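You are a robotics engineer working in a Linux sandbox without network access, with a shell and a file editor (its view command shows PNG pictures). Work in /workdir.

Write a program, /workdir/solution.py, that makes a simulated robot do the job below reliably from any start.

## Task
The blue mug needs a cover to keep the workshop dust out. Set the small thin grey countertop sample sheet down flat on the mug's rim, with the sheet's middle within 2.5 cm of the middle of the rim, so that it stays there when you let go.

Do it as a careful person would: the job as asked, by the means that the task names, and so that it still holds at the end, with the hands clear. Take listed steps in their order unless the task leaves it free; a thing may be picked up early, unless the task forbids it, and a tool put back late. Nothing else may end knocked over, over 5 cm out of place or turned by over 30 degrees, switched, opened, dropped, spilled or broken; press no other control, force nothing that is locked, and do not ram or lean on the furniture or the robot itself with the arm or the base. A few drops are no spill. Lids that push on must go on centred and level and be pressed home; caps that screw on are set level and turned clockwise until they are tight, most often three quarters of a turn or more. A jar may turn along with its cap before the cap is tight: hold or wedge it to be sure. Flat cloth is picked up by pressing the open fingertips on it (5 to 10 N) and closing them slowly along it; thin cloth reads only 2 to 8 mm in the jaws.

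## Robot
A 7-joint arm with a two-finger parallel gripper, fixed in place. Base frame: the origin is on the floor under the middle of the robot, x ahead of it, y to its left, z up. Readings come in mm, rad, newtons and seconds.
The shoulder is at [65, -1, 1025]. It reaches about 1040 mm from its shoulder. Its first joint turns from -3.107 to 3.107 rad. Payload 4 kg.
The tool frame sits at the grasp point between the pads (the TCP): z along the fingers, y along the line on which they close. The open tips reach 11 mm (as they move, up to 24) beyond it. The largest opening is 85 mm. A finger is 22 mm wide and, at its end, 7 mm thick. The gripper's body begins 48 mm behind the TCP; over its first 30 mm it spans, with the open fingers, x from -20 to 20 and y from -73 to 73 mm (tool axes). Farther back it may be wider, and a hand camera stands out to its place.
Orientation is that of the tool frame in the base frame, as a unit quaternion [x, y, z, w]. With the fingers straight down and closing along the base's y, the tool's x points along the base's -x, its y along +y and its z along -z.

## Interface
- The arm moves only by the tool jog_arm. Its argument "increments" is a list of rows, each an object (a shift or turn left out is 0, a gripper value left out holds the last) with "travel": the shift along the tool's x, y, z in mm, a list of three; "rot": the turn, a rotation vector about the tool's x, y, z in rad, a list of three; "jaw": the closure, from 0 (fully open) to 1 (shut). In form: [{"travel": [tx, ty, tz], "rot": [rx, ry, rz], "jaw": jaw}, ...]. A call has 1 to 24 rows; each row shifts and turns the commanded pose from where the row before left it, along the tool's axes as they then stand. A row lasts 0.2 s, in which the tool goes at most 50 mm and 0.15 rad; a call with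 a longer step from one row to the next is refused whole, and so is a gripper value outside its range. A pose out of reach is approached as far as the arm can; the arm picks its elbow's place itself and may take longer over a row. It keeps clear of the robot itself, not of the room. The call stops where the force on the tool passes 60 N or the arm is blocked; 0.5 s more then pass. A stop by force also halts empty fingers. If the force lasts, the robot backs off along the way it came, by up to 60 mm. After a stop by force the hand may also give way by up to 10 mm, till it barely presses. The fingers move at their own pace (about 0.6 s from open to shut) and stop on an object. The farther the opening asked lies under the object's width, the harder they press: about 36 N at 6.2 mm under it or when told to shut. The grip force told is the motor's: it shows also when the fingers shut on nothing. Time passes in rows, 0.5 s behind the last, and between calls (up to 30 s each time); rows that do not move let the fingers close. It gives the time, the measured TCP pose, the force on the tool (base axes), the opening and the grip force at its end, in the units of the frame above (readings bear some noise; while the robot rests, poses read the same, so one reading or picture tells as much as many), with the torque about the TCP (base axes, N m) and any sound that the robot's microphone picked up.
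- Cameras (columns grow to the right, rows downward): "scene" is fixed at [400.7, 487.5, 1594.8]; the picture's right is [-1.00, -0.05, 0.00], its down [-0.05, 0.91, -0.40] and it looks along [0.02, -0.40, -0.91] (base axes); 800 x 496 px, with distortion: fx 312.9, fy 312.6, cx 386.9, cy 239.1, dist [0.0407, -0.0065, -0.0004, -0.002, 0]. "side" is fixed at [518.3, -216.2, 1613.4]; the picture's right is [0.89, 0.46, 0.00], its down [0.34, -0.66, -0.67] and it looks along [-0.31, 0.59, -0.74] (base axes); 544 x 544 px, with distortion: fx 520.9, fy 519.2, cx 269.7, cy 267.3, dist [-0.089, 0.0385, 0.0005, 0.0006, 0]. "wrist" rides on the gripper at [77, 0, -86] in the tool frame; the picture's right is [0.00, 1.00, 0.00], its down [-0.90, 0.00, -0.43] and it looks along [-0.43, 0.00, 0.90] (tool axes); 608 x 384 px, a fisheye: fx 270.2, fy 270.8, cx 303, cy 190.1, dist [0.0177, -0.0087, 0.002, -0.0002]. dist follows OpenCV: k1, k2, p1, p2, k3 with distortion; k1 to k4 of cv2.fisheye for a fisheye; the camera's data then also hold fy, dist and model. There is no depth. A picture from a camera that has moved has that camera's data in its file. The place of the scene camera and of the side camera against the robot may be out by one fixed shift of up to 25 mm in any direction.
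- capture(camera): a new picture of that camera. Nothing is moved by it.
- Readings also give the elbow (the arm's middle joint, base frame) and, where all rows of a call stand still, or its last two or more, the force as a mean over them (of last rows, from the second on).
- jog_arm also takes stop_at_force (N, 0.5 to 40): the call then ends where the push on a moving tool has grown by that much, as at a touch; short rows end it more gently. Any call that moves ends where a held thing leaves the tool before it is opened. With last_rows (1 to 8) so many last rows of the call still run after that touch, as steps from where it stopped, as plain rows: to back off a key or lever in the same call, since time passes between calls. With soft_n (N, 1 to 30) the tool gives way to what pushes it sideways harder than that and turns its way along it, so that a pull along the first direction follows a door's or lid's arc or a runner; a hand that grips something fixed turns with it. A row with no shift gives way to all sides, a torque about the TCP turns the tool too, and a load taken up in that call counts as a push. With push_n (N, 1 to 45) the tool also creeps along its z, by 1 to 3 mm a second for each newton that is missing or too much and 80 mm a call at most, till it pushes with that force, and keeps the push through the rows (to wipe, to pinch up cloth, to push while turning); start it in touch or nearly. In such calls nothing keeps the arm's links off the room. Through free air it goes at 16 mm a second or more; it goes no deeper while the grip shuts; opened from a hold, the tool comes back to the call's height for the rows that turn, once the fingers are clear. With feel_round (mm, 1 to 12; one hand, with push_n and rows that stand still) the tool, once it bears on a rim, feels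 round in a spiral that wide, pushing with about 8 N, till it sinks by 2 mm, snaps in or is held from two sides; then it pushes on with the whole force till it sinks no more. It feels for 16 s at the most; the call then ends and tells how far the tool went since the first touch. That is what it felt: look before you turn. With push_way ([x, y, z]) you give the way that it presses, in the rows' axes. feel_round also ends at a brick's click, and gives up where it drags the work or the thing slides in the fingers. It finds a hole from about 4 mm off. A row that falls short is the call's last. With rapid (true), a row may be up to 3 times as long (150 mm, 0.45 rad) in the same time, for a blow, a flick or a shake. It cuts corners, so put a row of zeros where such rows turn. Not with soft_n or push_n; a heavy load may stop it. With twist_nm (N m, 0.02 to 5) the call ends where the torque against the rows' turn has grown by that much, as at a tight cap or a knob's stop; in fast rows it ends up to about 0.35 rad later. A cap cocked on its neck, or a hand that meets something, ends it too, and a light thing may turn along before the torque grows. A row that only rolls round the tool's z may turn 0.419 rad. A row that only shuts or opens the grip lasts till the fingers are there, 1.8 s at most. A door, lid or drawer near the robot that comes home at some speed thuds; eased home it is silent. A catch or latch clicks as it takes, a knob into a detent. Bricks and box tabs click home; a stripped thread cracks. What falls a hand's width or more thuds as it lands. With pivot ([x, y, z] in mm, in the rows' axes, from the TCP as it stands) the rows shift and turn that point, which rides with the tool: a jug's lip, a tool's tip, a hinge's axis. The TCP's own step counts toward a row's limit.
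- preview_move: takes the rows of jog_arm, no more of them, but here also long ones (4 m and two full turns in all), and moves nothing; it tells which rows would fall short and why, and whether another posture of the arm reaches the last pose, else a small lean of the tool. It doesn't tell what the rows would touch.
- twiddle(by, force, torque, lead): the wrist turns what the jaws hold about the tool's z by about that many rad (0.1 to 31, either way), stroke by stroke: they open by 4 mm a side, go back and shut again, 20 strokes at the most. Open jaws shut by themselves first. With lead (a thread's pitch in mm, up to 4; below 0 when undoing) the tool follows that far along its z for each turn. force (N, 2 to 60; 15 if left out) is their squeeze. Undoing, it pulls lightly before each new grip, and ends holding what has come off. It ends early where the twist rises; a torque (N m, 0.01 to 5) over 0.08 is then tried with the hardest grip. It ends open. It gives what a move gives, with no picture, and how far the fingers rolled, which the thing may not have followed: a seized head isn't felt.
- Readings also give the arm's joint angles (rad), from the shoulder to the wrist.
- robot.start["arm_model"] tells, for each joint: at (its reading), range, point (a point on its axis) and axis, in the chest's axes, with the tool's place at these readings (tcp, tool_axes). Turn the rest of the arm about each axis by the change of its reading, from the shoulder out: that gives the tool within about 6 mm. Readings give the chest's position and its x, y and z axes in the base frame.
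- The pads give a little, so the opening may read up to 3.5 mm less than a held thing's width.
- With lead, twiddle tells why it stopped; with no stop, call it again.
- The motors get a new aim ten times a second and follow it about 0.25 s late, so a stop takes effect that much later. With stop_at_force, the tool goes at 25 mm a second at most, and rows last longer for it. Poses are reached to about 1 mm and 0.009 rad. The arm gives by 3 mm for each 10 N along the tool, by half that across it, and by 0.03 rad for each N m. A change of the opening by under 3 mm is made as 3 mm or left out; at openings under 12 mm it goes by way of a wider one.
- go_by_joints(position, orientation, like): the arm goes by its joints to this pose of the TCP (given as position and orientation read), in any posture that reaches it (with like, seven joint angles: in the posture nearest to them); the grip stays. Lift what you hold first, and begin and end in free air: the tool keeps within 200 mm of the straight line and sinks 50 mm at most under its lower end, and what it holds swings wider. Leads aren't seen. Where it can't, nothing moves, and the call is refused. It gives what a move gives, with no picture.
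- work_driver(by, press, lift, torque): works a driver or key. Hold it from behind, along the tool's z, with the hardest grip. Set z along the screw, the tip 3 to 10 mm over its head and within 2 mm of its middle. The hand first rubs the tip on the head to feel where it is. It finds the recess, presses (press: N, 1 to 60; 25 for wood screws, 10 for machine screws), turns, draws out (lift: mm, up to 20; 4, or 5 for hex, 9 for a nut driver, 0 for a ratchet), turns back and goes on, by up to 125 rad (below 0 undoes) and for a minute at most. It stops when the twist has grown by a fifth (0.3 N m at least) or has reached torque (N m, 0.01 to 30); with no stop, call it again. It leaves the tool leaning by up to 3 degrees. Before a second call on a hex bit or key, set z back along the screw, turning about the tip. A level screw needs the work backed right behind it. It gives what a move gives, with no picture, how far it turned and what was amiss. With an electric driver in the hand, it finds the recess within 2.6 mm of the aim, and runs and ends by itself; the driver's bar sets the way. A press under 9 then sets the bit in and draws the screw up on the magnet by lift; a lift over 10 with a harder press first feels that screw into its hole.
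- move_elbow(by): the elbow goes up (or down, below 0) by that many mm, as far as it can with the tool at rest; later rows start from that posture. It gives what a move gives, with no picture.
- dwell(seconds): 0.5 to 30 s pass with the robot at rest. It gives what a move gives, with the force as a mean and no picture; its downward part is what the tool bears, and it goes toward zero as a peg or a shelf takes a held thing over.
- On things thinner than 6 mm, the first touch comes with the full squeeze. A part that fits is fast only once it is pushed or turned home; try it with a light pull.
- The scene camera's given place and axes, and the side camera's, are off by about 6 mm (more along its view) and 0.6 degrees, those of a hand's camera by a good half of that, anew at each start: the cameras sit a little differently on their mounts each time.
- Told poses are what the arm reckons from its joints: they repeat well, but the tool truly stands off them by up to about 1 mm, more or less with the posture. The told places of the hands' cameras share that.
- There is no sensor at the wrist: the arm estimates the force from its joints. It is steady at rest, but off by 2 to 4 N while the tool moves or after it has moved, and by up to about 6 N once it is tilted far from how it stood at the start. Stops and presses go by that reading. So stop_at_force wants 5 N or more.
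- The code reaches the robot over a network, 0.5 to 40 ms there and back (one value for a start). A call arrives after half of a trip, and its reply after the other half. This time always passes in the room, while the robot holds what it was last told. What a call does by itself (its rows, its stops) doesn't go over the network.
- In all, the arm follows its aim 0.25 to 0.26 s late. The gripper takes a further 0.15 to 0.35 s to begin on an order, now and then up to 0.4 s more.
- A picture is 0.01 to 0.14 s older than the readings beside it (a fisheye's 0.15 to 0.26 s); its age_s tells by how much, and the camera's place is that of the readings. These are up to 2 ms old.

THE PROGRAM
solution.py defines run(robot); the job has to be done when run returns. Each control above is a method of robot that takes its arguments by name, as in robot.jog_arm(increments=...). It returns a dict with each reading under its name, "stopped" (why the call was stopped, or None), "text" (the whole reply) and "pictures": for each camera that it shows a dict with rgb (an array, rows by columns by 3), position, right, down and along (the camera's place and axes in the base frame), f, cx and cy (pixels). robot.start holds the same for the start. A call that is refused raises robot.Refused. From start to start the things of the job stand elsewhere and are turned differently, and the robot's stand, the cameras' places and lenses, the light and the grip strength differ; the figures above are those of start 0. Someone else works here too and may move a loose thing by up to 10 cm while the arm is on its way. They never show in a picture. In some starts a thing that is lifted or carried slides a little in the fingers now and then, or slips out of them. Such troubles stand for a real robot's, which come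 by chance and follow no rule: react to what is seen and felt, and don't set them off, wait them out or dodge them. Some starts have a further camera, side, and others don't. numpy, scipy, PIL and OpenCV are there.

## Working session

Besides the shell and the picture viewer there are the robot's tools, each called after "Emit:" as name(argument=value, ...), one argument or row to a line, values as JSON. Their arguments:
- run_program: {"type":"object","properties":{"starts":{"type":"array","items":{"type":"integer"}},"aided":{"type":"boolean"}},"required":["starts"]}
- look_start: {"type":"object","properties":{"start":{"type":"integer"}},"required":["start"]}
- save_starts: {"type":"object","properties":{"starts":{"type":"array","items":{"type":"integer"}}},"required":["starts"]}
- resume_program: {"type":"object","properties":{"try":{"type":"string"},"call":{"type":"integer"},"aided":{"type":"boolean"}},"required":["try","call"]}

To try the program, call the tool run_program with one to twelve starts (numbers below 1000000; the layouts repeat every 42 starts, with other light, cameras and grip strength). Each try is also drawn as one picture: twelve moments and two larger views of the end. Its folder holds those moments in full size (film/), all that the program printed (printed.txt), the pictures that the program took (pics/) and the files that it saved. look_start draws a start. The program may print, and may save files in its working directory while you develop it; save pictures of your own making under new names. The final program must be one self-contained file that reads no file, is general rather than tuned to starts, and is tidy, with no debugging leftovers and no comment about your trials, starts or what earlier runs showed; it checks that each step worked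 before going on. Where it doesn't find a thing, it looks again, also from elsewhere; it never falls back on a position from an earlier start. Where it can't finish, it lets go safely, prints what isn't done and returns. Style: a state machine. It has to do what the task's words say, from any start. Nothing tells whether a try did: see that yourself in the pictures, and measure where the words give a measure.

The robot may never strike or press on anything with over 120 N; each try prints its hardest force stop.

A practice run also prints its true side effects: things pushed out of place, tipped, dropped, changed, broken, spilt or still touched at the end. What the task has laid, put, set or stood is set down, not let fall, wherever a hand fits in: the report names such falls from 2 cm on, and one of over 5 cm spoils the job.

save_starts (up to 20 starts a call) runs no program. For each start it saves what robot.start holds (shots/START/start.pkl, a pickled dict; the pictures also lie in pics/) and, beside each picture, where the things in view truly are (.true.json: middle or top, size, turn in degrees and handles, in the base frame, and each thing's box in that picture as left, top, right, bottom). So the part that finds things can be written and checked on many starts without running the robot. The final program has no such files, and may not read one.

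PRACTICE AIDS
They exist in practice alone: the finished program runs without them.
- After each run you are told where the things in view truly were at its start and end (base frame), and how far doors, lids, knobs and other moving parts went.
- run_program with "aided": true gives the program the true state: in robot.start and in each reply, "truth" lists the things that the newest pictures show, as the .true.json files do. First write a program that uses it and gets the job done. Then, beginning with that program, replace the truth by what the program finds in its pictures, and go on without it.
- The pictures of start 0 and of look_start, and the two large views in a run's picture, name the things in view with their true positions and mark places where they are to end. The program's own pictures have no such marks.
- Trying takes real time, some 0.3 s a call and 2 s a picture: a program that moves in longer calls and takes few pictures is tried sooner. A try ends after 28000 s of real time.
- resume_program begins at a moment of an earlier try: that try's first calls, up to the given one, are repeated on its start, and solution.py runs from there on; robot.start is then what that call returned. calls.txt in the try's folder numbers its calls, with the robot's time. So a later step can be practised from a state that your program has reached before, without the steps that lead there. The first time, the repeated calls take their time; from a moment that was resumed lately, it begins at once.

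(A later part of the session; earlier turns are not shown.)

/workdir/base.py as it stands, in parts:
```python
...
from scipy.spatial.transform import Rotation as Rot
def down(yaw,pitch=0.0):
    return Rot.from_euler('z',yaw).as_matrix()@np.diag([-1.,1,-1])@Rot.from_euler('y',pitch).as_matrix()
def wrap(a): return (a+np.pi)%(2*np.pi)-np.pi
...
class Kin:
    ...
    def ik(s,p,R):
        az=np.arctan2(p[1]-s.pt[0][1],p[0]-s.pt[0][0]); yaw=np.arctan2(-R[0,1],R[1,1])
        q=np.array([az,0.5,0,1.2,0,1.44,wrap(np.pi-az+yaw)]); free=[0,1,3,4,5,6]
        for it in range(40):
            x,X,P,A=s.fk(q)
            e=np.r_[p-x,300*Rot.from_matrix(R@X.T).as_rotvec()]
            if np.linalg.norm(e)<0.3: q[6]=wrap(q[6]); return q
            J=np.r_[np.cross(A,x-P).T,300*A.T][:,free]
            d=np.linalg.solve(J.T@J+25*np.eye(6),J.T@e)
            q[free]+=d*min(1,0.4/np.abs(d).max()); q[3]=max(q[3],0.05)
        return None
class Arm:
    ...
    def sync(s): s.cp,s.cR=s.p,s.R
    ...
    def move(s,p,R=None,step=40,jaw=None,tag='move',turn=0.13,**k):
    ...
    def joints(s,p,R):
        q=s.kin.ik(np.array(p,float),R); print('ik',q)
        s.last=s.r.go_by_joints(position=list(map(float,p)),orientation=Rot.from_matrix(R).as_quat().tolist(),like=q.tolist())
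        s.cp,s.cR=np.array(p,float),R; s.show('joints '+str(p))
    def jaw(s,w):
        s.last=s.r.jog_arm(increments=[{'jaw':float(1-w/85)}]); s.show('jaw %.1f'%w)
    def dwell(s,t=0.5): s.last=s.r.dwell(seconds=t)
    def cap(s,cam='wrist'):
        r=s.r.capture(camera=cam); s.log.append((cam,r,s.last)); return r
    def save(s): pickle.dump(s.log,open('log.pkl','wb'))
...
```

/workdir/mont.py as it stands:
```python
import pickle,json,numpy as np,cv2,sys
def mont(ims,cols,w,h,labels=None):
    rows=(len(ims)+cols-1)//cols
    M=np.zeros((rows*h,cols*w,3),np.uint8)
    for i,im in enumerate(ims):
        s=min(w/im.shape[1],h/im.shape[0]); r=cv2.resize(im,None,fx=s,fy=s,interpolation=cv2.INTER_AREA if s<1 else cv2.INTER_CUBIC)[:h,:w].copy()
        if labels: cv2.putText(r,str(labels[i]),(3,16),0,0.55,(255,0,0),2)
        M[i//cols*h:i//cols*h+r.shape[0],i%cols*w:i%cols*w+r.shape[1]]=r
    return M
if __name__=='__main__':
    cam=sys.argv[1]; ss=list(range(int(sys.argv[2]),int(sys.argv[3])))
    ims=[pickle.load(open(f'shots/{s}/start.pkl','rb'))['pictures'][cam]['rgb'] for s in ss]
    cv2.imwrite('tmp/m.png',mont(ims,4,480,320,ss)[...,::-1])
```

```bash
cd /workdir && for s in 1 3 13; do echo == $s; grep -E "RESULT|^joints|^ik|held thing" runs/006_start$s/printed.txt | cut -c1-260; done; head -20 runs/006_start1/calls.txt
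```

```text
== 1
ik [ 4.46959875e-01  5.95215076e-01  0.00000000e+00  7.95175112e-01
joints [np.float64(551.0), np.float64(237.0), 1120] t 14.5 p [550.6, 236.9, 1119.7] rv [ 0.    -0.004  0.003] F [1.5, 0.6, -1.4] w 85.3 gf 0.0 stop  j [0.429, 0.593, -0.049, 0.801, 0.031, 1.745, 1.888]
RESULT 66 4 48.5 touch 906.9 closed 910.6 [-0.8, -1.2, -0.8] w 52.1 21.0 tcp 922.4 [551.0, 237.0, 903.0] [901.0, 905.0] 0
RESULT 66 3 48.5 touch 906.8 closed 910.0 [0.4, -0.3, -0.9] w 52.1 5.7 tcp 922.2 [551.0, 237.0, 903.0] [901.0, 905.0] 0
RESULT 66 2 48.5 touch 906.6 closed 910.2 [1.9, -1.2, 1.8] w 52.1 6.4 tcp 920.4 [551.0, 238.0, 901.0] [899.0, 903.0] 0
RESULT 66 1 48.5 touch 906.6 closed 910.1 [-0.1, -1.3, 2.5] w 52.1 21.0 tcp 919.6 [551.0, 237.0, 900.0] [898.0, 902.0] 0
RESULT 66 0 48.5 touch 906.6 closed 910.4 [0.4, -1.6, 4.5] w 52.1 20.8 tcp 918.2 [550.0, 238.0, 899.0] [897.0, 901.0] 0
RESULT 62 1 48.5 touch 907.7 closed 910.1 [0.6, -2.3, 0.2] w 52.1 5.3 tcp 920.3 [550.0, 238.0, 901.0] [899.0, 903.0] 0
RESULT 62 0 48.5 touch 907.6 closed 910.2 [1.1, -0.8, 2.9] w 52.1 6.4 tcp 919.2 [550.0, 238.0, 900.0] [898.0, 902.0] 0
RESULT 62 -1 48.5 touch 907.8 closed 909.9 [0.4, -1.8, 5.0] w 52.1 20.5 tcp 918.0 [550.0, 238.0, 899.0] [897.0, 901.0] 0
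RESULT 62 1 45 touch 907.7 closed 910.3 [3.4, -1.4, 1.0] w 52.1 21.1 tcp 921.2 [550.0, 238.0, 902.0] [900.0, 904.0] 0
RESULT 62 0 45 touch 907.8 closed 910.1 [-2.0, 0.8, 1.7] w 52.1 20.5 tcp 919.6 [550.0, 238.0, 900.0] [898.0, 902.0] 0
RESULT 66 2 45 touch 906.9 closed 910.2 [0.1, -0.9, 0.4] w 52.1 21.7 tcp 920.4 [549.0, 238.0, 901.0] [899.0, 903.0] 0
RESULT 62 0 40 touch 907.9 closed 910.1 [0.3, -3.1, 3.6] w 52.1 21.7 tcp 920.0 [550.0, 238.0, 901.0] [899.0, 903.0] 0
== 3
ik [ 7.61507256e-01  6.74322384e-01  0.00000000e+00  6.52645860e-01
joints [np.float64(470.0), np.float64(393.0), 1120] t 2.8 p [470.2, 392.6, 1119.7] rv [-0.004  0.002  0.002] F [-1.1, -2.1, 0.5] w 85.2 gf 0.0 stop  j [0.756, 0.67, -0.014, 0.66, 0.007, 1.808, 1.59]
RESULT 66 4 48.5 touch 905.9 closed 909.6 [-0.6, -1.0, 0.0] w 52.0 20.0 tcp 921.5 [471.0, 393.0, 903.0] [901.0, 905.0] 0
RESULT 66 3 48.5 touch 905.9 closed 909.3 [-1.2, -2.2, 1.9] w 52.0 19.0 tcp 920.9 [471.0, 393.0, 903.0] [900.0, 905.0] 0
RESULT 66 2 48.5 touch 906.2 closed 909.3 [-1.4, -1.4, 4.8] w 52.0 18.8 tcp 919.7 [471.0, 393.0, 901.0] [899.0, 903.0] 0
RESULT 66 1 48.5 touch 906.0 closed 909.4 [-1.8, -2.4, 3.9] w 52.0 19.6 tcp 918.8 [471.0, 393.0, 901.0] [899.0, 903.0] 0
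RESULT 66 0 48.5 touch 905.8 closed 909.3 [-1.2, -2.4, 7.5] w 52.0 19.1 tcp 918.1 [471.0, 393.0, 900.0] [898.0, 902.0] 0
RESULT 62 1 48.5 touch 907.2 closed 909.2 [-2.0, 0.0, 3.3] w 52.0 19.2 tcp 919.7 [471.0, 393.0, 902.0] [900.0, 904.0] 0
RESULT 62 0 48.5 touch 907.1 closed 909.5 [-1.9, -1.7, 3.9] w 52.0 19.2 tcp 919.1 [471.0, 393.0, 901.0] [899.0, 903.0] 0
RESULT 62 -1 48.5 touch 906.8 closed 909.3 [-2.5, -2.5, 4.5] w 52.0 19.5 tcp 917.4 [471.0, 393.0, 899.0] [897.0, 901.0] 0
RESULT 62 1 45 touch 907.1 closed 909.4 [-0.9, -1.3, 1.3] w 52.0 27.8 tcp 919.8 [471.0, 393.0, 901.0] [899.0, 903.0] 0
RESULT 62 0 45 touch 907.2 closed 909.4 [-2.4, -2.3, 3.6] w 52.0 27.8 tcp 919.0 [471.0, 393.0, 901.0] [899.0, 903.0] 0
RESULT 66 2 45 touch 905.9 closed 909.4 [0.1, -2.5, 1.0] w 52.0 28.8 tcp 919.6 [472.0, 395.0, 901.0] [899.0, 903.0] 0
move [472.  394.  909.9] t 113.6 p [472.5, 394.0, 914.3] rv [ 0.002 -0.001  0.   ] F [-1.4, -1.1, 0.9] w 44.0 gf 0.0 stop stopped in row 4: the held thing left th j [0.709, 0.73, -0.099, 1.222, 0.072, 1.196, 1.545]
RESULT 62 0 40 touch 907.0 closed 909.4 [-0.1, -1.7, 3.4] w 52.0 40.7 tcp 919.1 [475.0, 397.0, 901.0] [899.0, 903.0] 0
== 13
ik [ 8.13915081e-01  4.88063663e-01  0.00000000e+00  9.77588128e-01
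joints [np.float64(409.0), np.float64(372.0), 1120] t 4.1 p [409.1, 371.8, 1120.0] rv [ 0.     0.    -0.004] F [-0.5, -1.7, 2.1] w 85.2 gf 0.1 stop  j [0.799, 0.49, -0.03, 0.976, 0.014, 1.677, 1.536]
RESULT 66 4 48.5 touch 906.3 closed 910.6 [-1.7, -0.4, 0.4] w 52.1 17.0 tcp 922.7 [409.0, 372.0, 903.0] [901.0, 905.0] 0
RESULT 66 3 48.5 touch 906.6 closed 909.9 [0.1, -1.2, 0.2] w 52.1 16.0 tcp 922.2 [408.0, 373.0, 904.0] [901.0, 906.0] 0
RESULT 66 2 48.5 touch 906.5 closed 909.8 [-1.3, -2.6, 4.5] w 52.1 18.3 tcp 920.5 [408.0, 373.0, 902.0] [900.0, 904.0] 0
RESULT 66 1 48.5 touch 906.3 closed 909.9 [-1.9, -3.6, 5.5] w 52.1 16.9 tcp 918.9 [408.0, 373.0, 900.0] [898.0, 902.0] 0
RESULT 66 0 48.5 touch 906.4 closed 909.9 [-1.1, -3.4, 5.3] w 52.1 16.5 tcp 918.2 [408.0, 373.0, 899.0] [897.0, 901.0] 0
RESULT 62 1 48.5 touch 907.3 closed 909.7 [-0.4, -2.2, 3.6] w 52.1 18.6 tcp 921.0 [408.0, 373.0, 902.0] [900.0, 904.0] 0
RESULT 62 0 48.5 touch 907.2 closed 910.0 [-0.6, -2.3, 4.8] w 52.1 18.4 tcp 919.4 [408.0, 373.0, 901.0] [898.0, 903.0] 0
RESULT 62 -1 48.5 touch 907.1 closed 909.9 [-0.7, -1.6, 5.7] w 52.1 16.3 tcp 918.4 [408.0, 373.0, 900.0] [898.0, 902.0] 0
move [409.  372.  910.4] t 86.8 p [409.7, 373.4, 914.0] rv [-0.002  0.001  0.003] F [-0.4, -1.4, 3.1] w 49.2 gf 0.4 stop stopped in row 3: the held thing left th j [0.757, 0.597, -0.096, 1.475, 0.063, 1.072, 1.485]
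RESULT 62 1 45 touch 907.4 closed 910.0 [-0.2, -2.1, 3.9] w 52.1 16.5 tcp 920.2 [408.0, 372.0, 901.0] [899.0, 903.0] 0
RESULT 62 0 45 touch 907.3 closed 909.8 [0.1, -0.8, 3.5] w 52.1 17.4 tcp 918.7 [408.0, 373.0, 900.0] [898.0, 902.0] 0
RESULT 66 2 45 touch 906.3 closed 909.6 [-1.1, -3.0, 5.3] w 52.1 17.1 tcp 920.8 [408.0, 373.0, 902.0] [900.0, 904.0] 0
RESULT 62 0 40 touch 907.4 closed 909.8 [-0.4, -2.2, 4.4] w 52.1 27.5 tcp 919.2 [408.0, 372.0, 900.0] [898.0, 902.0] 0
1 14.5 s go_by_joints
2 15.7 s jog_arm
3 16.4 s jog_arm
4 17.5 s jog_arm
5 18.6 s dwell
6 18.6 s capture
7 21.0 s jog_arm
8 21.7 s jog_arm
9 23.6 s jog_arm
10 24.6 s jog_arm
11 24.6 s capture
12 25.9 s jog_arm
13 27.1 s jog_arm
14 28.0 s jog_arm
15 28.7 s jog_arm
16 29.7 s dwell
17 29.8 s capture
18 32.1 s jog_arm
19 32.8 s jog_arm
20 38.3 s jog_arm
```

```bash
cd /workdir && cat base.py > solution.py; cat >> solution.py <<'E'
def run(robot):
    a=Arm(robot)
    c=robot.start['pictures']['side']
    print(c['position'],c['along'])
    al=np.array(c['along']); P=np.array(c['position'])+al*430
    print(P)
    # tool z along picture-down, so the tool's side faces the camera squarely
    z=np.array(c['down']); 
    for k,(x,w) in enumerate([(np.array(c['right']),62),(-np.array(c['right']),62),(al,62),(al,85),(al,52),(al,0)]):
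        x=x-z*(x@z); x/=np.linalg.norm(x); zz=z/np.linalg.norm(z)
        R=np.c_[x,np.cross(zz,x),zz]
        try:
            p=P+zz*80
            a.last=robot.go_by_joints(position=p.tolist(),orientation=Rot.from_matrix(R).as_quat().tolist()); a.sync()
        except robot.Refused as e: print('refused',e); continue
        a.jaw(w); a.dwell(); a.cap('side'); a.cap()
    a.save()
E
cat > geo.py <<'E'
import json,numpy as np
def tip(w): return 11+np.sqrt(57.15**2-(37.6-(85-w)/2)**2)-43.04
for s in range(42):
    t=json.load(open(f'shots/{s}/pics/000_scene.true.json'))['things']
    sh=np.array(t[0]['centre'][:2]); m=t[1]; y=np.radians(m['yaw']); hd=np.array([np.cos(y),np.sin(y)]); mc=np.array(m['centre'][:2])-19*hd
    u=np.array([1,-1])/2**.5; v=np.array([1,1])/2**.5
    d=mc-sh; h=mc+70*hd-sh
    print(s,'mug u,v',round(d@u),round(d@v),'handle',round(h@u),round(h@v),' reach sheet',round(np.hypot(sh[0]-60,sh[1])),'mug',round(np.hypot(mc[0]-60,mc[1])),' sheet uv',round(sh@u),round(sh@v),'mug uv',round(mc@u),round(mc@v))
E
python3 geo.py
```

```text
0 mug u,v -434 126 handle -504 133  reach sheet 440 mug 548  sheet uv 265 422 mug uv -169 548
1 mug u,v -188 -65 handle -127 -99  reach sheet 545 mug 450  sheet uv 222 557 mug uv 34 492
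2 mug u,v 42 93 handle -11 138  reach sheet 395 mug 467  sheet uv -127 399 mug uv -85 492
3 mug u,v -304 19 handle -305 89  reach sheet 568 mug 655  sheet uv 54 610 mug uv -249 629
4 mug u,v -116 80 handle -167 127  reach sheet 377 mug 454  sheet uv 107 414 mug uv -9 493
5 mug u,v -229 74 handle -164 101  reach sheet 403 mug 522  sheet uv 58 445 mug uv -171 519
6 mug u,v -26 -124 handle -30 -54  reach sheet 672 mug 546  sheet uv 176 701 mug uv 151 577
7 mug u,v -490 -97 handle -558 -82  reach sheet 709 mug 513  sheet uv 424 640 mug uv -66 543
8 mug u,v -214 40 handle -149 64  reach sheet 496 mug 511  sheet uv 208 511 mug uv -7 551
9 mug u,v -294 39 handle -300 109  reach sheet 508 mug 450  sheet uv 342 453 mug uv 48 492
10 mug u,v 72 -133 handle 8 -104  reach sheet 623 mug 505  sheet uv 99 663 mug uv 171 530
11 mug u,v -197 42 handle -205 112  reach sheet 538 mug 592  sheet uv 103 577 mug uv -94 619
12 mug u,v -38 -97 handle -87 -148  reach sheet 572 mug 479  sheet uv 6 613 mug uv -32 516
13 mug u,v -204 -61 handle -262 -21  reach sheet 510 mug 500  sheet uv 26 552 mug uv -178 491
14 mug u,v 80 -78 handle 10 -83  reach sheet 564 mug 492  sheet uv 43 606 mug uv 123 528
15 mug u,v -381 -81 handle -365 -149  reach sheet 583 mug 451  sheet uv 310 560 mug uv -71 479
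16 mug u,v -100 157 handle -142 101  reach sheet 474 mug 618  sheet uv 149 504 mug uv 49 661
17 mug u,v -126 41 handle -135 110  reach sheet 486 mug 577  sheet uv -125 499 mug uv -252 539
18 mug u,v -166 -70 handle -117 -120  reach sheet 562 mug 503  sheet uv 95 602 mug uv -71 533
19 mug u,v -127 125 handle -96 62  reach sheet 418 mug 558  sheet uv 40 460 mug uv -87 585
20 mug u,v -545 43 handle -601 0  reach sheet 547 mug 527  sheet uv 371 480 mug uv -174 523
21 mug u,v -235 -77 handle -177 -38  reach sheet 507 mug 517  sheet uv -13 547 mug uv -248 470
22 mug u,v -105 -29 handle -173 -9  reach sheet 555 mug 470  sheet uv 394 472 mug uv 288 443
23 mug u,v 198 31 handle 266 16  reach sheet 546 mug 557  sheet uv -110 567 mug uv 87 598
24 mug u,v -61 166 handle -74 235  reach sheet 456 mug 590  sheet uv 255 446 mug uv 195 612
25 mug u,v -51 -172 handle -120 -183  reach sheet 642 mug 469  sheet uv 79 683 mug uv 28 511
26 mug u,v -155 197 handle -99 155  reach sheet 383 mug 586  sheet uv 91 422 mug uv -64 619
27 mug u,v -236 -136 handle -271 -75  reach sheet 650 mug 466  sheet uv 289 644 mug uv 53 508
28 mug u,v -135 215 handle -77 253  reach sheet 422 mug 559  sheet uv 305 372 mug uv 170 587
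29 mug u,v -183 59 handle -119 86  reach sheet 576 mug 555  sheet uv 363 521 mug uv 180 580
30 mug u,v -186 53 handle -166 120  reach sheet 492 mug 591  sheet uv -7 532 mug uv -193 585
31 mug u,v -239 55 handle -175 27  reach sheet 399 mug 461  sheet uv 145 428 mug uv -94 483
32 mug u,v -619 74 handle -630 143  reach sheet 496 mug 499  sheet uv 395 391 mug uv -223 465
33 mug u,v 172 89 handle 220 141  reach sheet 479 mug 639  sheet uv 219 488 mug uv 392 577
34 mug u,v -163 35 handle -222 -3  reach sheet 541 mug 580  sheet uv 110 579 mug uv -53 614
35 mug u,v -291 162 handle -356 136  reach sheet 385 mug 588  sheet uv 105 422 mug uv -186 584
36 mug u,v -218 -79 handle -158 -42  reach sheet 443 mug 422  sheet uv 47 486 mug uv -170 407
37 mug u,v -339 84 handle -369 147  reach sheet 418 mug 552  sheet uv 132 451 mug uv -208 535
38 mug u,v -621 170 handle -575 117  reach sheet 478 mug 585  sheet uv 378 383 mug uv -243 553
39 mug u,v 171 162 handle 177 232  reach sheet 394 mug 497  sheet uv -169 375 mug uv 2 538
40 mug u,v -321 -75 handle -256 -47  reach sheet 652 mug 558  sheet uv 244 663 mug uv -77 588
41 mug u,v -182 29 handle -122 -7  reach sheet 544 mug 509  sheet uv 312 515 mug uv 129 544
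```

Emit:
run_program(
  starts=[27],
  aided=true,
)

```text
start 27: the program ran to its end; ended at 42 s after 30 calls; force stops 0; side effects: none; picture: runs/007_start27/film.png
truly, at the start (base frame, mm): countertop sample middle [660.0, 251.0, 891.0], turned -45.0 degrees; mug middle [402.0, 340.0, 936.0], turned 75.0 degrees
truly, at the end (base frame, mm): countertop sample middle [660.0, 251.0, 891.0], turned -45.0 degrees; mug middle [402.0, 340.0, 936.0], turned 75.0 degrees
[ 817.8 -140.3 1581.9] [-0.4825  0.4948 -0.7228]
[ 610.325   72.464 1271.096]
jaw 62.0 t 6.1 p [650.6, 30.7, 1216.1] rv [0. 0. 0.] F [2.0, -1.5, -1.7] w 61.9 gf 0.1 stop  j [0.796, 0.422, 0.661, 1.147, 0.443, 1.229, 0.478]
jaw 62.0 t 16.8 p [650.5, 31.1, 1215.7] rv [0. 0. 0.] F [0.6, -0.4, 0.4] w 61.9 gf 0.1 stop  j [1.056, 0.588, 1.295, 1.154, -0.023, 1.178, -2.367]
jaw 62.0 t 31.7 p [650.8, 30.8, 1215.5] rv [0. 0. 0.] F [2.2, -0.7, 0.8] w 62.4 gf 0.0 stop  j [0.627, 0.396, 0.36, 1.14, 0.602, 1.278, 1.944]
jaw 85.0 t 34.6 p [650.9, 31.1, 1216.0] rv [-0.002  0.    -0.004] F [2.6, -1.1, -0.2] w 85.3 gf 0.0 stop  j [0.625, 0.394, 0.358, 1.14, 0.602, 1.276, 1.95]
jaw 52.0 t 37.7 p [650.8, 31.1, 1216.1] rv [0. 0. 0.] F [2.5, -1.0, -0.2] w 52.5 gf 0.0 stop  j [0.625, 0.394, 0.358, 1.14, 0.602, 1.276, 1.95]
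jaw 0.0 t 41.0 p [650.8, 31.1, 1216.1] rv [0. 0. 0.] F [2.7, -1.1, -0.2] w 0.0 gf 33.7 stop  j [0.625, 0.394, 0.358, 1.14, 0.602, 1.276, 1.95]
```

```bash
cd /workdir && cat > cam.py <<'E'
import numpy as np,cv2
def project(c,P):
    d=np.asarray(P,float)-c['position']
    x,y,z=d@np.array(c['right']),d@np.array(c['down']),d@np.array(c['along'])
    k=c['dist']
    if c['model']=='fisheye':
        r=np.hypot(x,y)+1e-9; t=np.arctan2(r,z); t2=t*t
        s=t*(1+t2*(k[0]+t2*(k[1]+t2*(k[2]+t2*k[3]))))/r; u,v=x*s,y*s
    else:
        x,y=x/z,y/z; r2=x*x+y*y; g=1+r2*(k[0]+r2*(k[1]+r2*k[4]))
        u=x*g+2*k[2]*x*y+k[3]*(r2+2*x*x); v=y*g+k[2]*(r2+2*y*y)+2*k[3]*x*y
    return np.stack([c['cx']+c['f']*u,c['cy']+c['fy']*v],-1)
E
python3 - <<'E'
import pickle,numpy as np,cv2
from cam import project
from mont import mont
from scipy.spatial.transform import Rotation as Rot
L=pickle.load(open('runs/007_start27/log.pkl','rb'))
ims=[]
for k,(c,r,l) in enumerate([x for x in L if x[0]=='side']):
    p=np.array(l['position']); R=Rot.from_quat(l['orientation']).as_matrix(); pic=r['pictures']['side']
    ax=R[:,0] if k<2 else R[:,1]
    a,b=np.meshgrid(np.arange(-130,130,.5),np.arange(-220,50,.5))
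    P=p+a[...,None]*ax+b[...,None]*R[:,2]
    uv=project(pic,P).astype(np.float32)
    im=cv2.remap(pic['rgb'],uv[...,0],uv[...,1],cv2.INTER_CUBIC)
    im=(255*(im/255.)**0.6).astype(np.uint8)
    for g in range(-120,130,20):
        cv2.line(im,((g+130)*2,0),((g+130)*2,540),(0,255,0) if g else (255,0,0),1); cv2.putText(im,str(g),((g+130)*2-10,535),0,.35,(255,255,0))
    for g in range(-220,50,20):
        cv2.line(im,(0,(g+220)*2),(520,(g+220)*2),(0,255,0) if g else (255,0,0),1); cv2.putText(im,str(g),(0,(g+220)*2),0,.35,(255,255,0))
    ims.append(im)
cv2.imwrite('tmp/m.png',mont(ims,3,520,540)[...,::-1])
E
```

```text
(no output)
```

View /workdir/tmp/m.png

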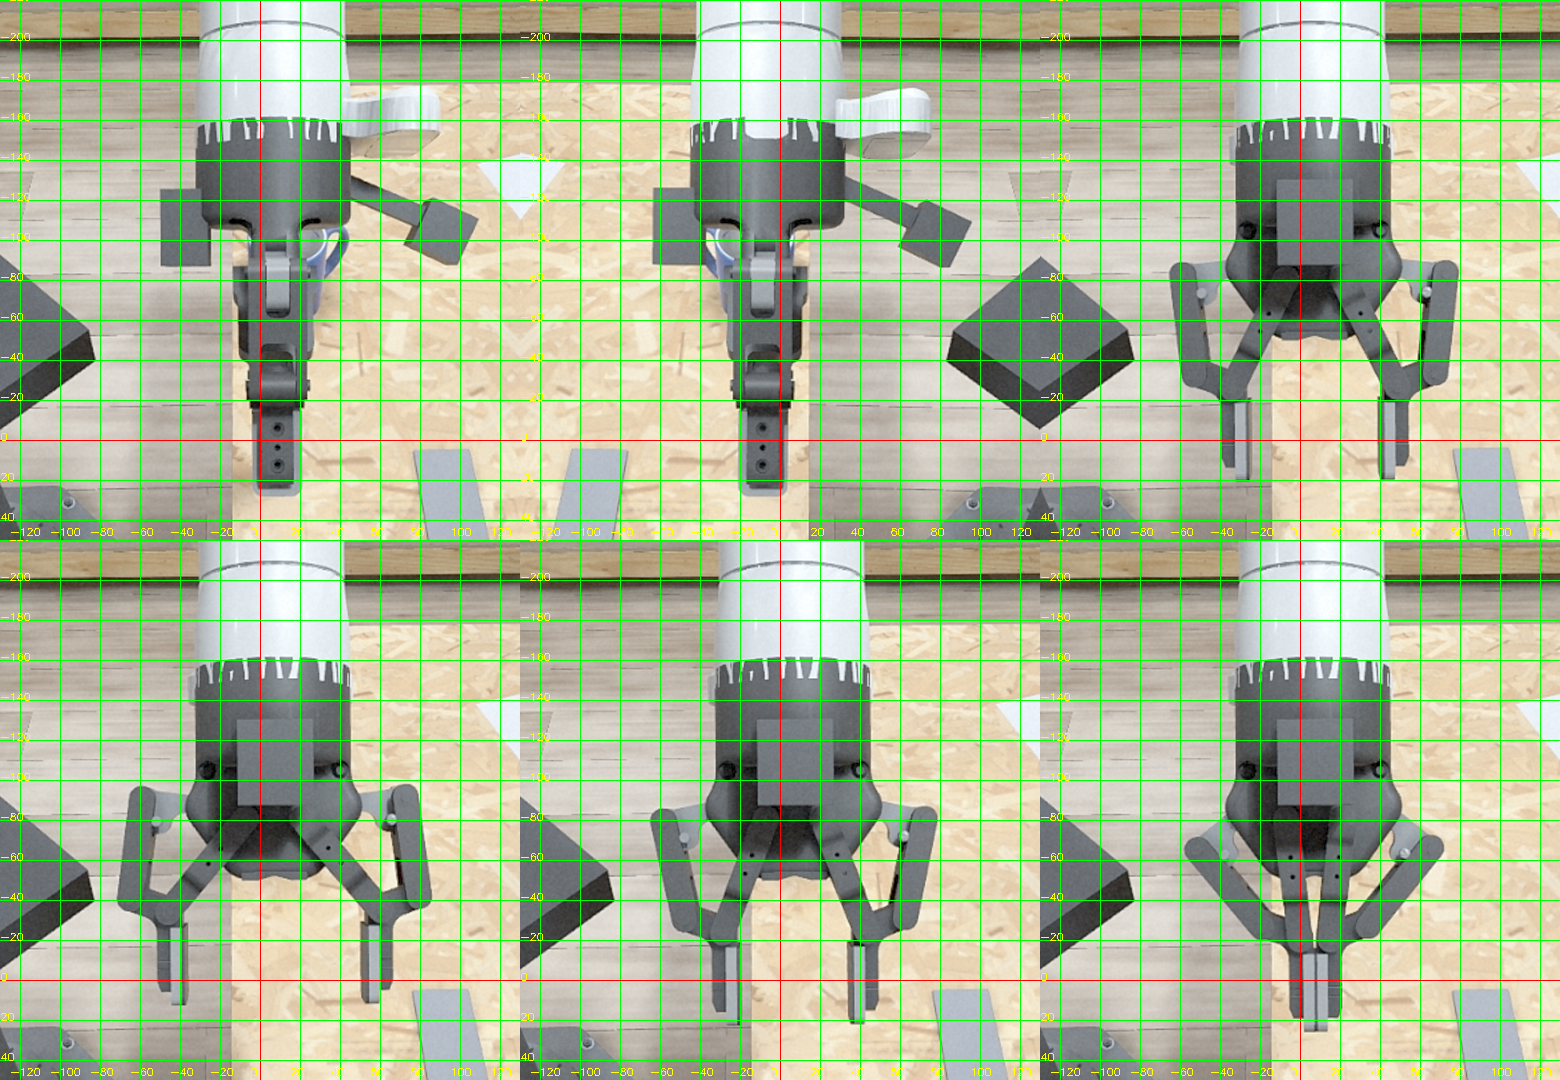

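```bash
cd /workdir && cat base.py > solution.py; cat >> solution.py <<'E'
def mugc(m):
    y=np.radians(m['yaw']); hd=np.array([np.cos(y),np.sin(y)]); return np.array(m['centre'][:2])-19*hd,hd
def plan(s,m,kin):
    mc,hd=mugc(m); best=None
    for flip in (0,np.pi):
        yaw=np.radians(s['yaw'])+flip; R=down(yaw)
        for off in np.arange(-30,31,5.):
            p=np.array(s['centre'][:2])+off*R[:2,0]
            q=kin.ik(np.r_[p,930],R)
            if q is None or abs(q[6])>2.7: continue
            def dist(c):
                d=R[:2,:2].T@(c-p); return np.hypot(max(abs(d[0])-16,0),max(abs(d[1])-70,0))
            cl=min([dist(mc)-39]+[dist(mc+k*hd)-7 for k in (45,55,65,70)])
            cost=abs(off)+5*max(0,20-cl)+abs(q[6])-3*np.sign((mc-p)@R[:2,0])
            if best is None or cost<best[0]: best=(cost,p,R,off,cl)
    return best
def run(robot):
    a=Arm(robot); T={}
    def look(tag):
        r=a.cap()
        for t in r['truth']:
            n=t['name'][:3]
            if n in('cou','mug'):
                if n in T and (np.abs(np.array(T[n]['centre'])-t['centre']).max()>2 ) and not(n=='cou' and a.last['gripper_force']>3): print('CHANGE',tag,a.last['time_s'],n,T[n]['centre'],T[n]['yaw'],'->',t['centre'],t['yaw'],t['tilt'],'tcp',a.p)
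                T[n]=t
        if a.last['gripper_force']>3: print('INHAND',tag,np.round(a.R.T@(np.array(T['cou']['centre'])-a.p),1),T['cou']['tilt'],T['cou']['foot_top_z'],a.last['width'],a.last['gripper_force'])
        a.log[-1]+=(tag,)
    for t in robot.start['truth']: T[t['name'][:3]]=t
    mc,_=mugc(T['mug']); az=np.arctan2(mc[1],mc[0]-60)
    e=np.array([np.cos(az),np.sin(az),0]); t=np.array([-e[1],e[0],0])
    R=down(az+np.pi,-np.radians(25)); print(R)
    camp=np.array([60,0,1330])+420*e; p=camp-R@[77,0,-86]
    a.joints(p+70*t,R); a.dwell(); look('survey1')
    a.move(p-70*t); a.dwell(); look('survey2')
    try:
      for attempt in range(5):
        b=plan(T['cou'],T['mug'],a.kin); print('plan',b[3:],)
        _,p,R,off,cl=b
        z=1060
        while a.kin.ik(np.r_[p,z],R) is None: z-=10
        a.joints(np.r_[p,z],R); a.jaw(66); look('above')
        ok=False
        for z in (985,950,922):
            a.move(np.r_[p,z]); a.dwell(); look('z%d'%z)
            b=plan(T['cou'],T['mug'],a.kin)
            if np.linalg.norm(b[1]-p)>3: break
        else: ok=True
        if not ok: a.move(np.r_[p,1020]); continue
        a.move(np.r_[p,895],step=2,stop_at_force=5); look('touch')
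        a.move(a.cp+[0,0,2.5]); a.jaw(47); look('grip')
        if a.last['width']<50: print('MISSED'); a.jaw(66); a.move(np.r_[p,1020]); continue
        zg=a.p[2]
        def lost():
            if a.last['width']<50:
                print('LOST',a.last['stopped'],a.p); a.dwell(); look('lost'); a.jaw(66); a.move(np.r_[a.cp[:2],1040]); look('lost2'); return True
        a.move(a.cp+[0,0,15],step=8); look('lift')
        if lost(): continue
        a.move(np.r_[p,1030],step=20); look('high')
        if lost(): continue
        good=False
        for k in range(3):
            mc,_=mugc(T['mug']); g=mc+off*R[:2,0]
            if k==0 and np.linalg.norm(g-a.cp[:2])>150:
                d=g-a.cp[:2]; a.move(np.r_[g-d/np.linalg.norm(d)*110,1030],step=25); look('near')
                if a.last['width']<50: break
                mc,_=mugc(T['mug']); g=mc+off*R[:2,0]
            a.move(np.r_[g,1030],step=20); a.dwell(); look('over')
            if a.last['width']<50: break
            if np.linalg.norm(mugc(T['mug'])[0]-mc)>3: continue
            a.move(np.r_[g,1015],step=10); a.dwell(); look('low')
            if np.linalg.norm(mugc(T['mug'])[0]-mc)>3: continue
            good=True; break
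        if lost(): continue
        a.move(np.r_[g,1000],step=1.5,stop_at_force=5); look('set')
        a.jaw(64); look('open'); a.move(a.cp+[0,0,40],step=15); look('up')
        print('FINAL',np.array(T['cou']['centre'])-np.r_[mugc(T['mug'])[0],0],T['cou']['tilt'])
        break
    finally: a.save()
E
```

```text
(no output)
```

Emit:
run_program(
  starts=[2,4,5,6,8,9,10,11,12,14,15,16],
  aided=true,
)

```text
start 2: the program crashed; ended at 0 s after 1 calls; force stops 0; side effects: none; picture: runs/008_start2/film.png
truly, at the start (base frame, mm): countertop sample middle [192.0, 372.0, 891.0], turned -45.0 degrees; mug middle [286.0, 427.0, 936.0], turned 95.0 degrees; cut list middle [466.0, 577.0, 889.0], its own corners [[343.0, 589.0, 889.0], [546.0, 481.0, 889.0], [590.0, 565.0, 889.0], [387.0, 673.0, 889.0]], 100% lying open
truly, at the end (base frame, mm): countertop sample middle [192.0, 372.0, 891.0], turned -45.0 degrees; mug middle [286.0, 427.0, 936.0], turned 95.0 degrees; cut list middle [466.0, 577.0, 889.0], its own corners [[343.0, 589.0, 889.0], [546.0, 481.0, 889.0], [590.0, 565.0, 889.0], [387.0, 673.0, 889.0]], 100% lying open
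[[ 0.44154798  0.87329361 -0.2058972 ]
 [ 0.7914728  -0.48719429 -0.36906983]
 [-0.42261826  0.         -0.90630779]]
ik [ 1.21453317  0.43955497  0.          0.59954597 -0.11238923  2.53148978
 -0.23109098]
Traceback (most recent call last):
  File "solution.py", line 101, in run
    a.joints(p+70*t,R); a.dwell(); look('survey1')
    ~~~~~~~~^^^^^^^^^^
  File "solution.py", line 60, in joints
    s.last=s.r.go_by_joints(position=list(map(float,p)),orientation=Rot.from_matrix(R).as_quat().tolist(),like=q.tolist())
           ~~~~~~~~~~~~~~~~^^^^^^^^^^^^^^^^^^^^^^^^^^^^^^^^^^^^^^^^^^^^^^^^^^^^^^^^^^^^^^^^^^^^^^^^^^^^^^^^^^^^^^^^^^^^^^^
Refused: it found no way there; nothing moved

start 4: the program crashed; ended at 0 s after 1 calls; force stops 0; side effects: none; picture: runs/008_start4/film.png
truly, at the start (base frame, mm): countertop sample middle [368.0, 217.0, 891.0], turned -45.0 degrees; mug middle [342.0, 374.0, 936.0], turned 92.0 degrees
truly, at the end (base frame, mm): countertop sample middle [368.0, 217.0, 891.0], turned -45.0 degrees; mug middle [342.0, 374.0, 936.0], turned 92.0 degrees
[[ 0.56452512  0.78231377 -0.26324239]
 [ 0.70901706 -0.62288456 -0.33062008]
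 [-0.42261826  0.         -0.90630779]]
ik [ 1.05122368  0.44078584  0.          0.59676456 -0.11249375  2.53292199
 -0.23108227]
Traceback (most recent call last):
  File "solution.py", line 101, in run
    a.joints(p+70*t,R); a.dwell(); look('survey1')
    ~~~~~~~~^^^^^^^^^^
  File "solution.py", line 60, in joints
    s.last=s.r.go_by_joints(position=list(map(float,p)),orientation=Rot.from_matrix(R).as_quat().tolist(),like=q.tolist())
           ~~~~~~~~~~~~~~~~^^^^^^^^^^^^^^^^^^^^^^^^^^^^^^^^^^^^^^^^^^^^^^^^^^^^^^^^^^^^^^^^^^^^^^^^^^^^^^^^^^^^^^^^^^^^^^^
Refused: it found no way there; nothing moved

start 5: the program crashed; ended at 0 s after 1 calls; force stops 0; side effects: none; picture: runs/008_start5/film.png
truly, at the start (base frame, mm): countertop sample middle [356.0, 274.0, 891.0], turned -45.0 degrees; mug middle [264.0, 481.0, 936.0], turned -22.0 degrees; cut list middle [537.0, 577.0, 889.0], its own corners [[414.0, 589.0, 889.0], [617.0, 481.0, 889.0], [661.0, 565.0, 889.0], [458.0, 673.0, 889.0]], 100% lying open
truly, at the end (base frame, mm): countertop sample middle [356.0, 274.0, 891.0], turned -45.0 degrees; mug middle [264.0, 481.0, 936.0], turned -22.0 degrees; cut list middle [537.0, 577.0, 889.0], its own corners [[414.0, 589.0, 889.0], [617.0, 481.0, 889.0], [661.0, 565.0, 889.0], [458.0, 673.0, 889.0]], 100% lying open
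[[ 0.32329861  0.93421114 -0.15075662]
 [ 0.84668283 -0.35672054 -0.39481469]
 [-0.42261826  0.         -0.90630779]]
ik [ 1.35929993  0.44029332  0.          0.59852467 -0.11258985  2.53164955
 -0.23149757]
Traceback (most recent call last):
  File "solution.py", line 101, in run
    a.joints(p+70*t,R); a.dwell(); look('survey1')
    ~~~~~~~~^^^^^^^^^^
  File "solution.py", line 60, in joints
    s.last=s.r.go_by_joints(position=list(map(float,p)),orientation=Rot.from_matrix(R).as_quat().tolist(),like=q.tolist())
           ~~~~~~~~~~~~~~~~^^^^^^^^^^^^^^^^^^^^^^^^^^^^^^^^^^^^^^^^^^^^^^^^^^^^^^^^^^^^^^^^^^^^^^^^^^^^^^^^^^^^^^^^^^^^^^^
Refused: it found no way there; nothing moved

start 6: the program crashed; ended at 0 s after 1 calls; force stops 0; side effects: none; picture: runs/008_start6/film.png
truly, at the start (base frame, mm): countertop sample middle [620.0, 371.0, 891.0], turned -45.0 degrees; mug middle [527.0, 316.0, 936.0], turned 49.0 degrees; cut list middle [466.0, 648.0, 889.0], its own corners [[343.0, 660.0, 889.0], [546.0, 552.0, 889.0], [590.0, 636.0, 889.0], [387.0, 744.0, 889.0]], 100% lying open
truly, at the end (base frame, mm): countertop sample middle [620.0, 371.0, 891.0], turned -45.0 degrees; mug middle [527.0, 316.0, 936.0], turned 49.0 degrees; cut list middle [466.0, 648.0, 889.0], its own corners [[343.0, 660.0, 889.0], [546.0, 552.0, 889.0], [590.0, 636.0, 889.0], [387.0, 744.0, 889.0]], 100% lying open
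[[ 0.75513694  0.55296961 -0.35212614]
 [ 0.50116066 -0.83320142 -0.23369505]
 [-0.42261826  0.         -0.90630779]]
ik [ 0.73810912  0.43940402  0.          0.59947909 -0.11224009  2.53179131
 -0.23046544]
Traceback (most recent call last):
  File "solution.py", line 101, in run
    a.joints(p+70*t,R); a.dwell(); look('survey1')
    ~~~~~~~~^^^^^^^^^^
  File "solution.py", line 60, in joints
    s.last=s.r.go_by_joints(position=list(map(float,p)),orientation=Rot.from_matrix(R).as_quat().tolist(),like=q.tolist())
           ~~~~~~~~~~~~~~~~^^^^^^^^^^^^^^^^^^^^^^^^^^^^^^^^^^^^^^^^^^^^^^^^^^^^^^^^^^^^^^^^^^^^^^^^^^^^^^^^^^^^^^^^^^^^^^^
Refused: it found no way there; nothing moved

start 8: the program crashed; ended at 0 s after 1 calls; force stops 0; side effects: none; picture: runs/008_start8/film.png
truly, at the start (base frame, mm): countertop sample middle [508.0, 214.0, 891.0], turned -45.0 degrees; mug middle [402.0, 386.0, 936.0], turned -25.0 degrees
truly, at the end (base frame, mm): countertop sample middle [508.0, 214.0, 891.0], turned -45.0 degrees; mug middle [402.0, 386.0, 936.0], turned -25.0 degrees
[[ 0.57644787  0.77165621 -0.26880206]
 [ 0.69935803 -0.63603985 -0.32611601]
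 [-0.42261826  0.         -0.90630779]]
ik [ 1.03436328  0.43994592  0.          0.59891332 -0.11261511  2.53167246
 -0.23151897]
Traceback (most recent call last):
  File "solution.py", line 101, in run
    a.joints(p+70*t,R); a.dwell(); look('survey1')
    ~~~~~~~~^^^^^^^^^^
  File "solution.py", line 60, in joints
    s.last=s.r.go_by_joints(position=list(map(float,p)),orientation=Rot.from_matrix(R).as_quat().tolist(),like=q.tolist())
           ~~~~~~~~~~~~~~~~^^^^^^^^^^^^^^^^^^^^^^^^^^^^^^^^^^^^^^^^^^^^^^^^^^^^^^^^^^^^^^^^^^^^^^^^^^^^^^^^^^^^^^^^^^^^^^^
Refused: it found no way there; nothing moved

start 9: the program crashed; ended at 0 s after 1 calls; force stops 0; side effects: none; picture: runs/008_start9/film.png
truly, at the start (base frame, mm): countertop sample middle [562.0, 79.0, 891.0], turned -45.0 degrees; mug middle [394.0, 329.0, 936.0], turned 50.0 degrees
truly, at the end (base frame, mm): countertop sample middle [562.0, 79.0, 891.0], turned -45.0 degrees; mug middle [394.0, 329.0, 936.0], turned 50.0 degrees
[[ 0.64820847  0.6989005  -0.30226457]
 [ 0.63341897 -0.71521891 -0.29536812]
 [-0.42261826  0.         -0.90630779]]
ik [ 0.926407    0.43951198  0.          0.59991844 -0.11226465  2.53096581
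 -0.23070136]
Traceback (most recent call last):
  File "solution.py", line 101, in run
    a.joints(p+70*t,R); a.dwell(); look('survey1')
    ~~~~~~~~^^^^^^^^^^
  File "solution.py", line 60, in joints
    s.last=s.r.go_by_joints(position=list(map(float,p)),orientation=Rot.from_matrix(R).as_quat().tolist(),like=q.tolist())
           ~~~~~~~~~~~~~~~~^^^^^^^^^^^^^^^^^^^^^^^^^^^^^^^^^^^^^^^^^^^^^^^^^^^^^^^^^^^^^^^^^^^^^^^^^^^^^^^^^^^^^^^^^^^^^^^
Refused: it found no way there; nothing moved

start 10: the program crashed; ended at 0 s after 1 calls; force stops 0; side effects: none; picture: runs/008_start10/film.png
truly, at the start (base frame, mm): countertop sample middle [539.0, 399.0, 891.0], turned -45.0 degrees; mug middle [489.0, 272.0, 936.0], turned 111.0 degrees
truly, at the end (base frame, mm): countertop sample middle [539.0, 399.0, 891.0], turned -45.0 degrees; mug middle [489.0, 272.0, 936.0], turned 111.0 degrees
[[ 0.78281822  0.50393026 -0.36503413]
 [ 0.45671592 -0.86374434 -0.21297013]
 [-0.42261826  0.         -0.90630779]]
ik [ 0.68092015  0.43972424  0.          0.5987173  -0.11277306  2.53207357
 -0.23152749]
Traceback (most recent call last):
  File "solution.py", line 101, in run
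    a.joints(p+70*t,R); a.dwell(); look('survey1')
    ~~~~~~~~^^^^^^^^^^
  File "solution.py", line 60, in joints
    s.last=s.r.go_by_joints(position=list(map(float,p)),orientation=Rot.from_matrix(R).as_quat().tolist(),like=q.tolist())
           ~~~~~~~~~~~~~~~~^^^^^^^^^^^^^^^^^^^^^^^^^^^^^^^^^^^^^^^^^^^^^^^^^^^^^^^^^^^^^^^^^^^^^^^^^^^^^^^^^^^^^^^^^^^^^^^
Refused: it found no way there; nothing moved

start 11: the program crashed; ended at 0 s after 1 calls; force stops 0; side effects: none; picture: runs/008_start11/film.png
truly, at the start (base frame, mm): countertop sample middle [481.0, 335.0, 891.0], turned -45.0 degrees; mug middle [383.0, 519.0, 936.0], turned 51.0 degrees
truly, at the end (base frame, mm): countertop sample middle [481.0, 335.0, 891.0], turned -45.0 degrees; mug middle [383.0, 519.0, 936.0], turned 51.0 degrees
[[ 0.47581985  0.8510966  -0.22187844]
 [ 0.77135548 -0.52500912 -0.35968897]
 [-0.42261826  0.         -0.90630779]]
ik [ 1.17117469  0.44042864  0.          0.59823857 -0.11298092  2.53181441
 -0.2321598 ]
Traceback (most recent call last):
  File "solution.py", line 101, in run
    a.joints(p+70*t,R); a.dwell(); look('survey1')
    ~~~~~~~~^^^^^^^^^^
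  File "solution.py", line 60, in joints
    s.last=s.r.go_by_joints(position=list(map(float,p)),orientation=Rot.from_matrix(R).as_quat().tolist(),like=q.tolist())
           ~~~~~~~~~~~~~~~~^^^^^^^^^^^^^^^^^^^^^^^^^^^^^^^^^^^^^^^^^^^^^^^^^^^^^^^^^^^^^^^^^^^^^^^^^^^^^^^^^^^^^^^^^^^^^^^
Refused: it found no way there; nothing moved

start 12: the program crashed; ended at 0 s after 1 calls; force stops 0; side effects: none; picture: runs/008_start12/film.png
truly, at the start (base frame, mm): countertop sample middle [438.0, 429.0, 891.0], turned -45.0 degrees; mug middle [323.0, 387.0, 936.0], turned -179.0 degrees
truly, at the end (base frame, mm): countertop sample middle [438.0, 429.0, 891.0], turned -45.0 degrees; mug middle [323.0, 387.0, 936.0], turned -179.0 degrees
[[ 0.53343742  0.80843674 -0.24874596]
 [ 0.73269251 -0.58858307 -0.34166013]
 [-0.42261826  0.         -0.90630779]]
ik [ 1.09419189  0.4401489   0.          0.59840757 -0.11257036  2.53196792
 -0.23124828]
Traceback (most recent call last):
  File "solution.py", line 101, in run
    a.joints(p+70*t,R); a.dwell(); look('survey1')
    ~~~~~~~~^^^^^^^^^^
  File "solution.py", line 60, in joints
    s.last=s.r.go_by_joints(position=list(map(float,p)),orientation=Rot.from_matrix(R).as_quat().tolist(),like=q.tolist())
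           ~~~~~~~~~~~~~~~~^^^^^^^^^^^^^^^^^^^^^^^^^^^^^^^^^^^^^^^^^^^^^^^^^^^^^^^^^^^^^^^^^^^^^^^^^^^^^^^^^^^^^^^^^^^^^^^
Refused: it found no way there; nothing moved

start 14: the program crashed; ended at 0 s after 1 calls; force stops 0; side effects: none; picture: runs/008_start14/film.png
truly, at the start (base frame, mm): countertop sample middle [459.0, 398.0, 891.0], turned -45.0 degrees; mug middle [446.0, 299.0, 936.0], turned 139.0 degrees
truly, at the end (base frame, mm): countertop sample middle [459.0, 398.0, 891.0], turned -45.0 degrees; mug middle [446.0, 299.0, 936.0], turned 139.0 degrees
[[ 0.73698929  0.58201548 -0.34366375]
 [ 0.52748516 -0.81317771 -0.24597037]
 [-0.42261826  0.         -0.90630779]]
ik [ 0.77453455  0.44038703  0.          0.59710702 -0.11312956  2.53285463
 -0.23247157]
Traceback (most recent call last):
  File "solution.py", line 101, in run
    a.joints(p+70*t,R); a.dwell(); look('survey1')
    ~~~~~~~~^^^^^^^^^^
  File "solution.py", line 60, in joints
    s.last=s.r.go_by_joints(position=list(map(float,p)),orientation=Rot.from_matrix(R).as_quat().tolist(),like=q.tolist())
           ~~~~~~~~~~~~~~~~^^^^^^^^^^^^^^^^^^^^^^^^^^^^^^^^^^^^^^^^^^^^^^^^^^^^^^^^^^^^^^^^^^^^^^^^^^^^^^^^^^^^^^^^^^^^^^^
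Refused: it found no way there; nothing moved

start 15: the program crashed; ended at 0 s after 1 calls; force stops 0; side effects: none; picture: runs/008_start15/film.png
truly, at the start (base frame, mm): countertop sample middle [615.0, 177.0, 891.0], turned -45.0 degrees; mug middle [278.0, 373.0, 936.0], turned -122.0 degrees
truly, at the end (base frame, mm): countertop sample middle [615.0, 177.0, 891.0], turned -45.0 degrees; mug middle [278.0, 373.0, 936.0], turned -122.0 degrees
[[ 0.45828935  0.86272912 -0.21370383]
 [ 0.78189812 -0.50566635 -0.36460508]
 [-0.42261826  0.         -0.90630779]]
ik [ 1.19379586  0.44054547  0.          0.59749964 -0.11271836  2.53237287
 -0.23154073]
Traceback (most recent call last):
  File "solution.py", line 101, in run
    a.joints(p+70*t,R); a.dwell(); look('survey1')
    ~~~~~~~~^^^^^^^^^^
  File "solution.py", line 60, in joints
    s.last=s.r.go_by_joints(position=list(map(float,p)),orientation=Rot.from_matrix(R).as_quat().tolist(),like=q.tolist())
           ~~~~~~~~~~~~~~~~^^^^^^^^^^^^^^^^^^^^^^^^^^^^^^^^^^^^^^^^^^^^^^^^^^^^^^^^^^^^^^^^^^^^^^^^^^^^^^^^^^^^^^^^^^^^^^^
Refused: it found no way there; nothing moved

start 16: the program crashed; ended at 0 s after 1 calls; force stops 0; side effects: none; picture: runs/008_start16/film.png
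truly, at the start (base frame, mm): countertop sample middle [462.0, 251.0, 891.0], turned -45.0 degrees; mug middle [483.0, 430.0, 936.0], turned -172.0 degrees
truly, at the end (base frame, mm): countertop sample middle [462.0, 251.0, 891.0], turned -45.0 degrees; mug middle [483.0, 430.0, 936.0], turned -172.0 degrees
[[ 0.64754169  0.6996526  -0.30195365]
 [ 0.6341006  -0.7144832  -0.29568596]
 [-0.42261826  0.         -0.90630779]]
ik [ 0.92744622  0.44029774  0.          0.59856662 -0.11237385  2.53161648
 -0.23100847]
Traceback (most recent call last):
  File "solution.py", line 101, in run
    a.joints(p+70*t,R); a.dwell(); look('survey1')
    ~~~~~~~~^^^^^^^^^^
  File "solution.py", line 60, in joints
    s.last=s.r.go_by_joints(position=list(map(float,p)),orientation=Rot.from_matrix(R).as_quat().tolist(),like=q.tolist())
           ~~~~~~~~~~~~~~~~^^^^^^^^^^^^^^^^^^^^^^^^^^^^^^^^^^^^^^^^^^^^^^^^^^^^^^^^^^^^^^^^^^^^^^^^^^^^^^^^^^^^^^^^^^^^^^^
Refused: it found no way there; nothing moved
```

```bash
cd /workdir && python3 - <<'E'
for f in ('base.py','solution.py'):
    s=open(f).read()
    s=s.replace("if np.linalg.norm(e)<0.3: q[6]=wrap(q[6]); return q","if np.linalg.norm(e)<0.3:\n                q[6]=wrap(q[6]); return q if np.all((q>s.range[:,0]+0.03)&(q<s.range[:,1]-0.03)) else None")
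    s=s.replace("-np.radians(25)); print(R)","np.radians(25))")
    s=s.replace("def down(yaw","_f=open('log.txt','w')\ndef print(*a): _f.write(' '.join(map(str,a))+'\\n'); _f.flush()\ndef down(yaw")
    open(f,'w').write(s)
E
```

```text
(no output)
```

Emit:
run_program(
  starts=[2],
  aided=true,
)

```text
start 2: the program ran to its end; ended at 44 s after 39 calls; force stops 0; side effects: none; picture: runs/009_start2/film.png
truly, at the start (base frame, mm): countertop sample middle [192.0, 372.0, 891.0], turned -45.0 degrees; mug middle [286.0, 427.0, 936.0], turned 95.0 degrees; cut list middle [466.0, 577.0, 889.0], its own corners [[343.0, 589.0, 889.0], [546.0, 481.0, 889.0], [590.0, 565.0, 889.0], [387.0, 673.0, 889.0]], 100% lying open
truly, at the end (base frame, mm): countertop sample middle [288.0, 408.0, 986.0], turned -44.0 degrees; mug middle [286.0, 427.0, 936.0], turned 95.0 degrees; cut list middle [466.0, 577.0, 889.0], its own corners [[343.0, 589.0, 889.0], [546.0, 481.0, 889.0], [590.0, 565.0, 889.0], [387.0, 673.0, 889.0]], 100% lying open
```

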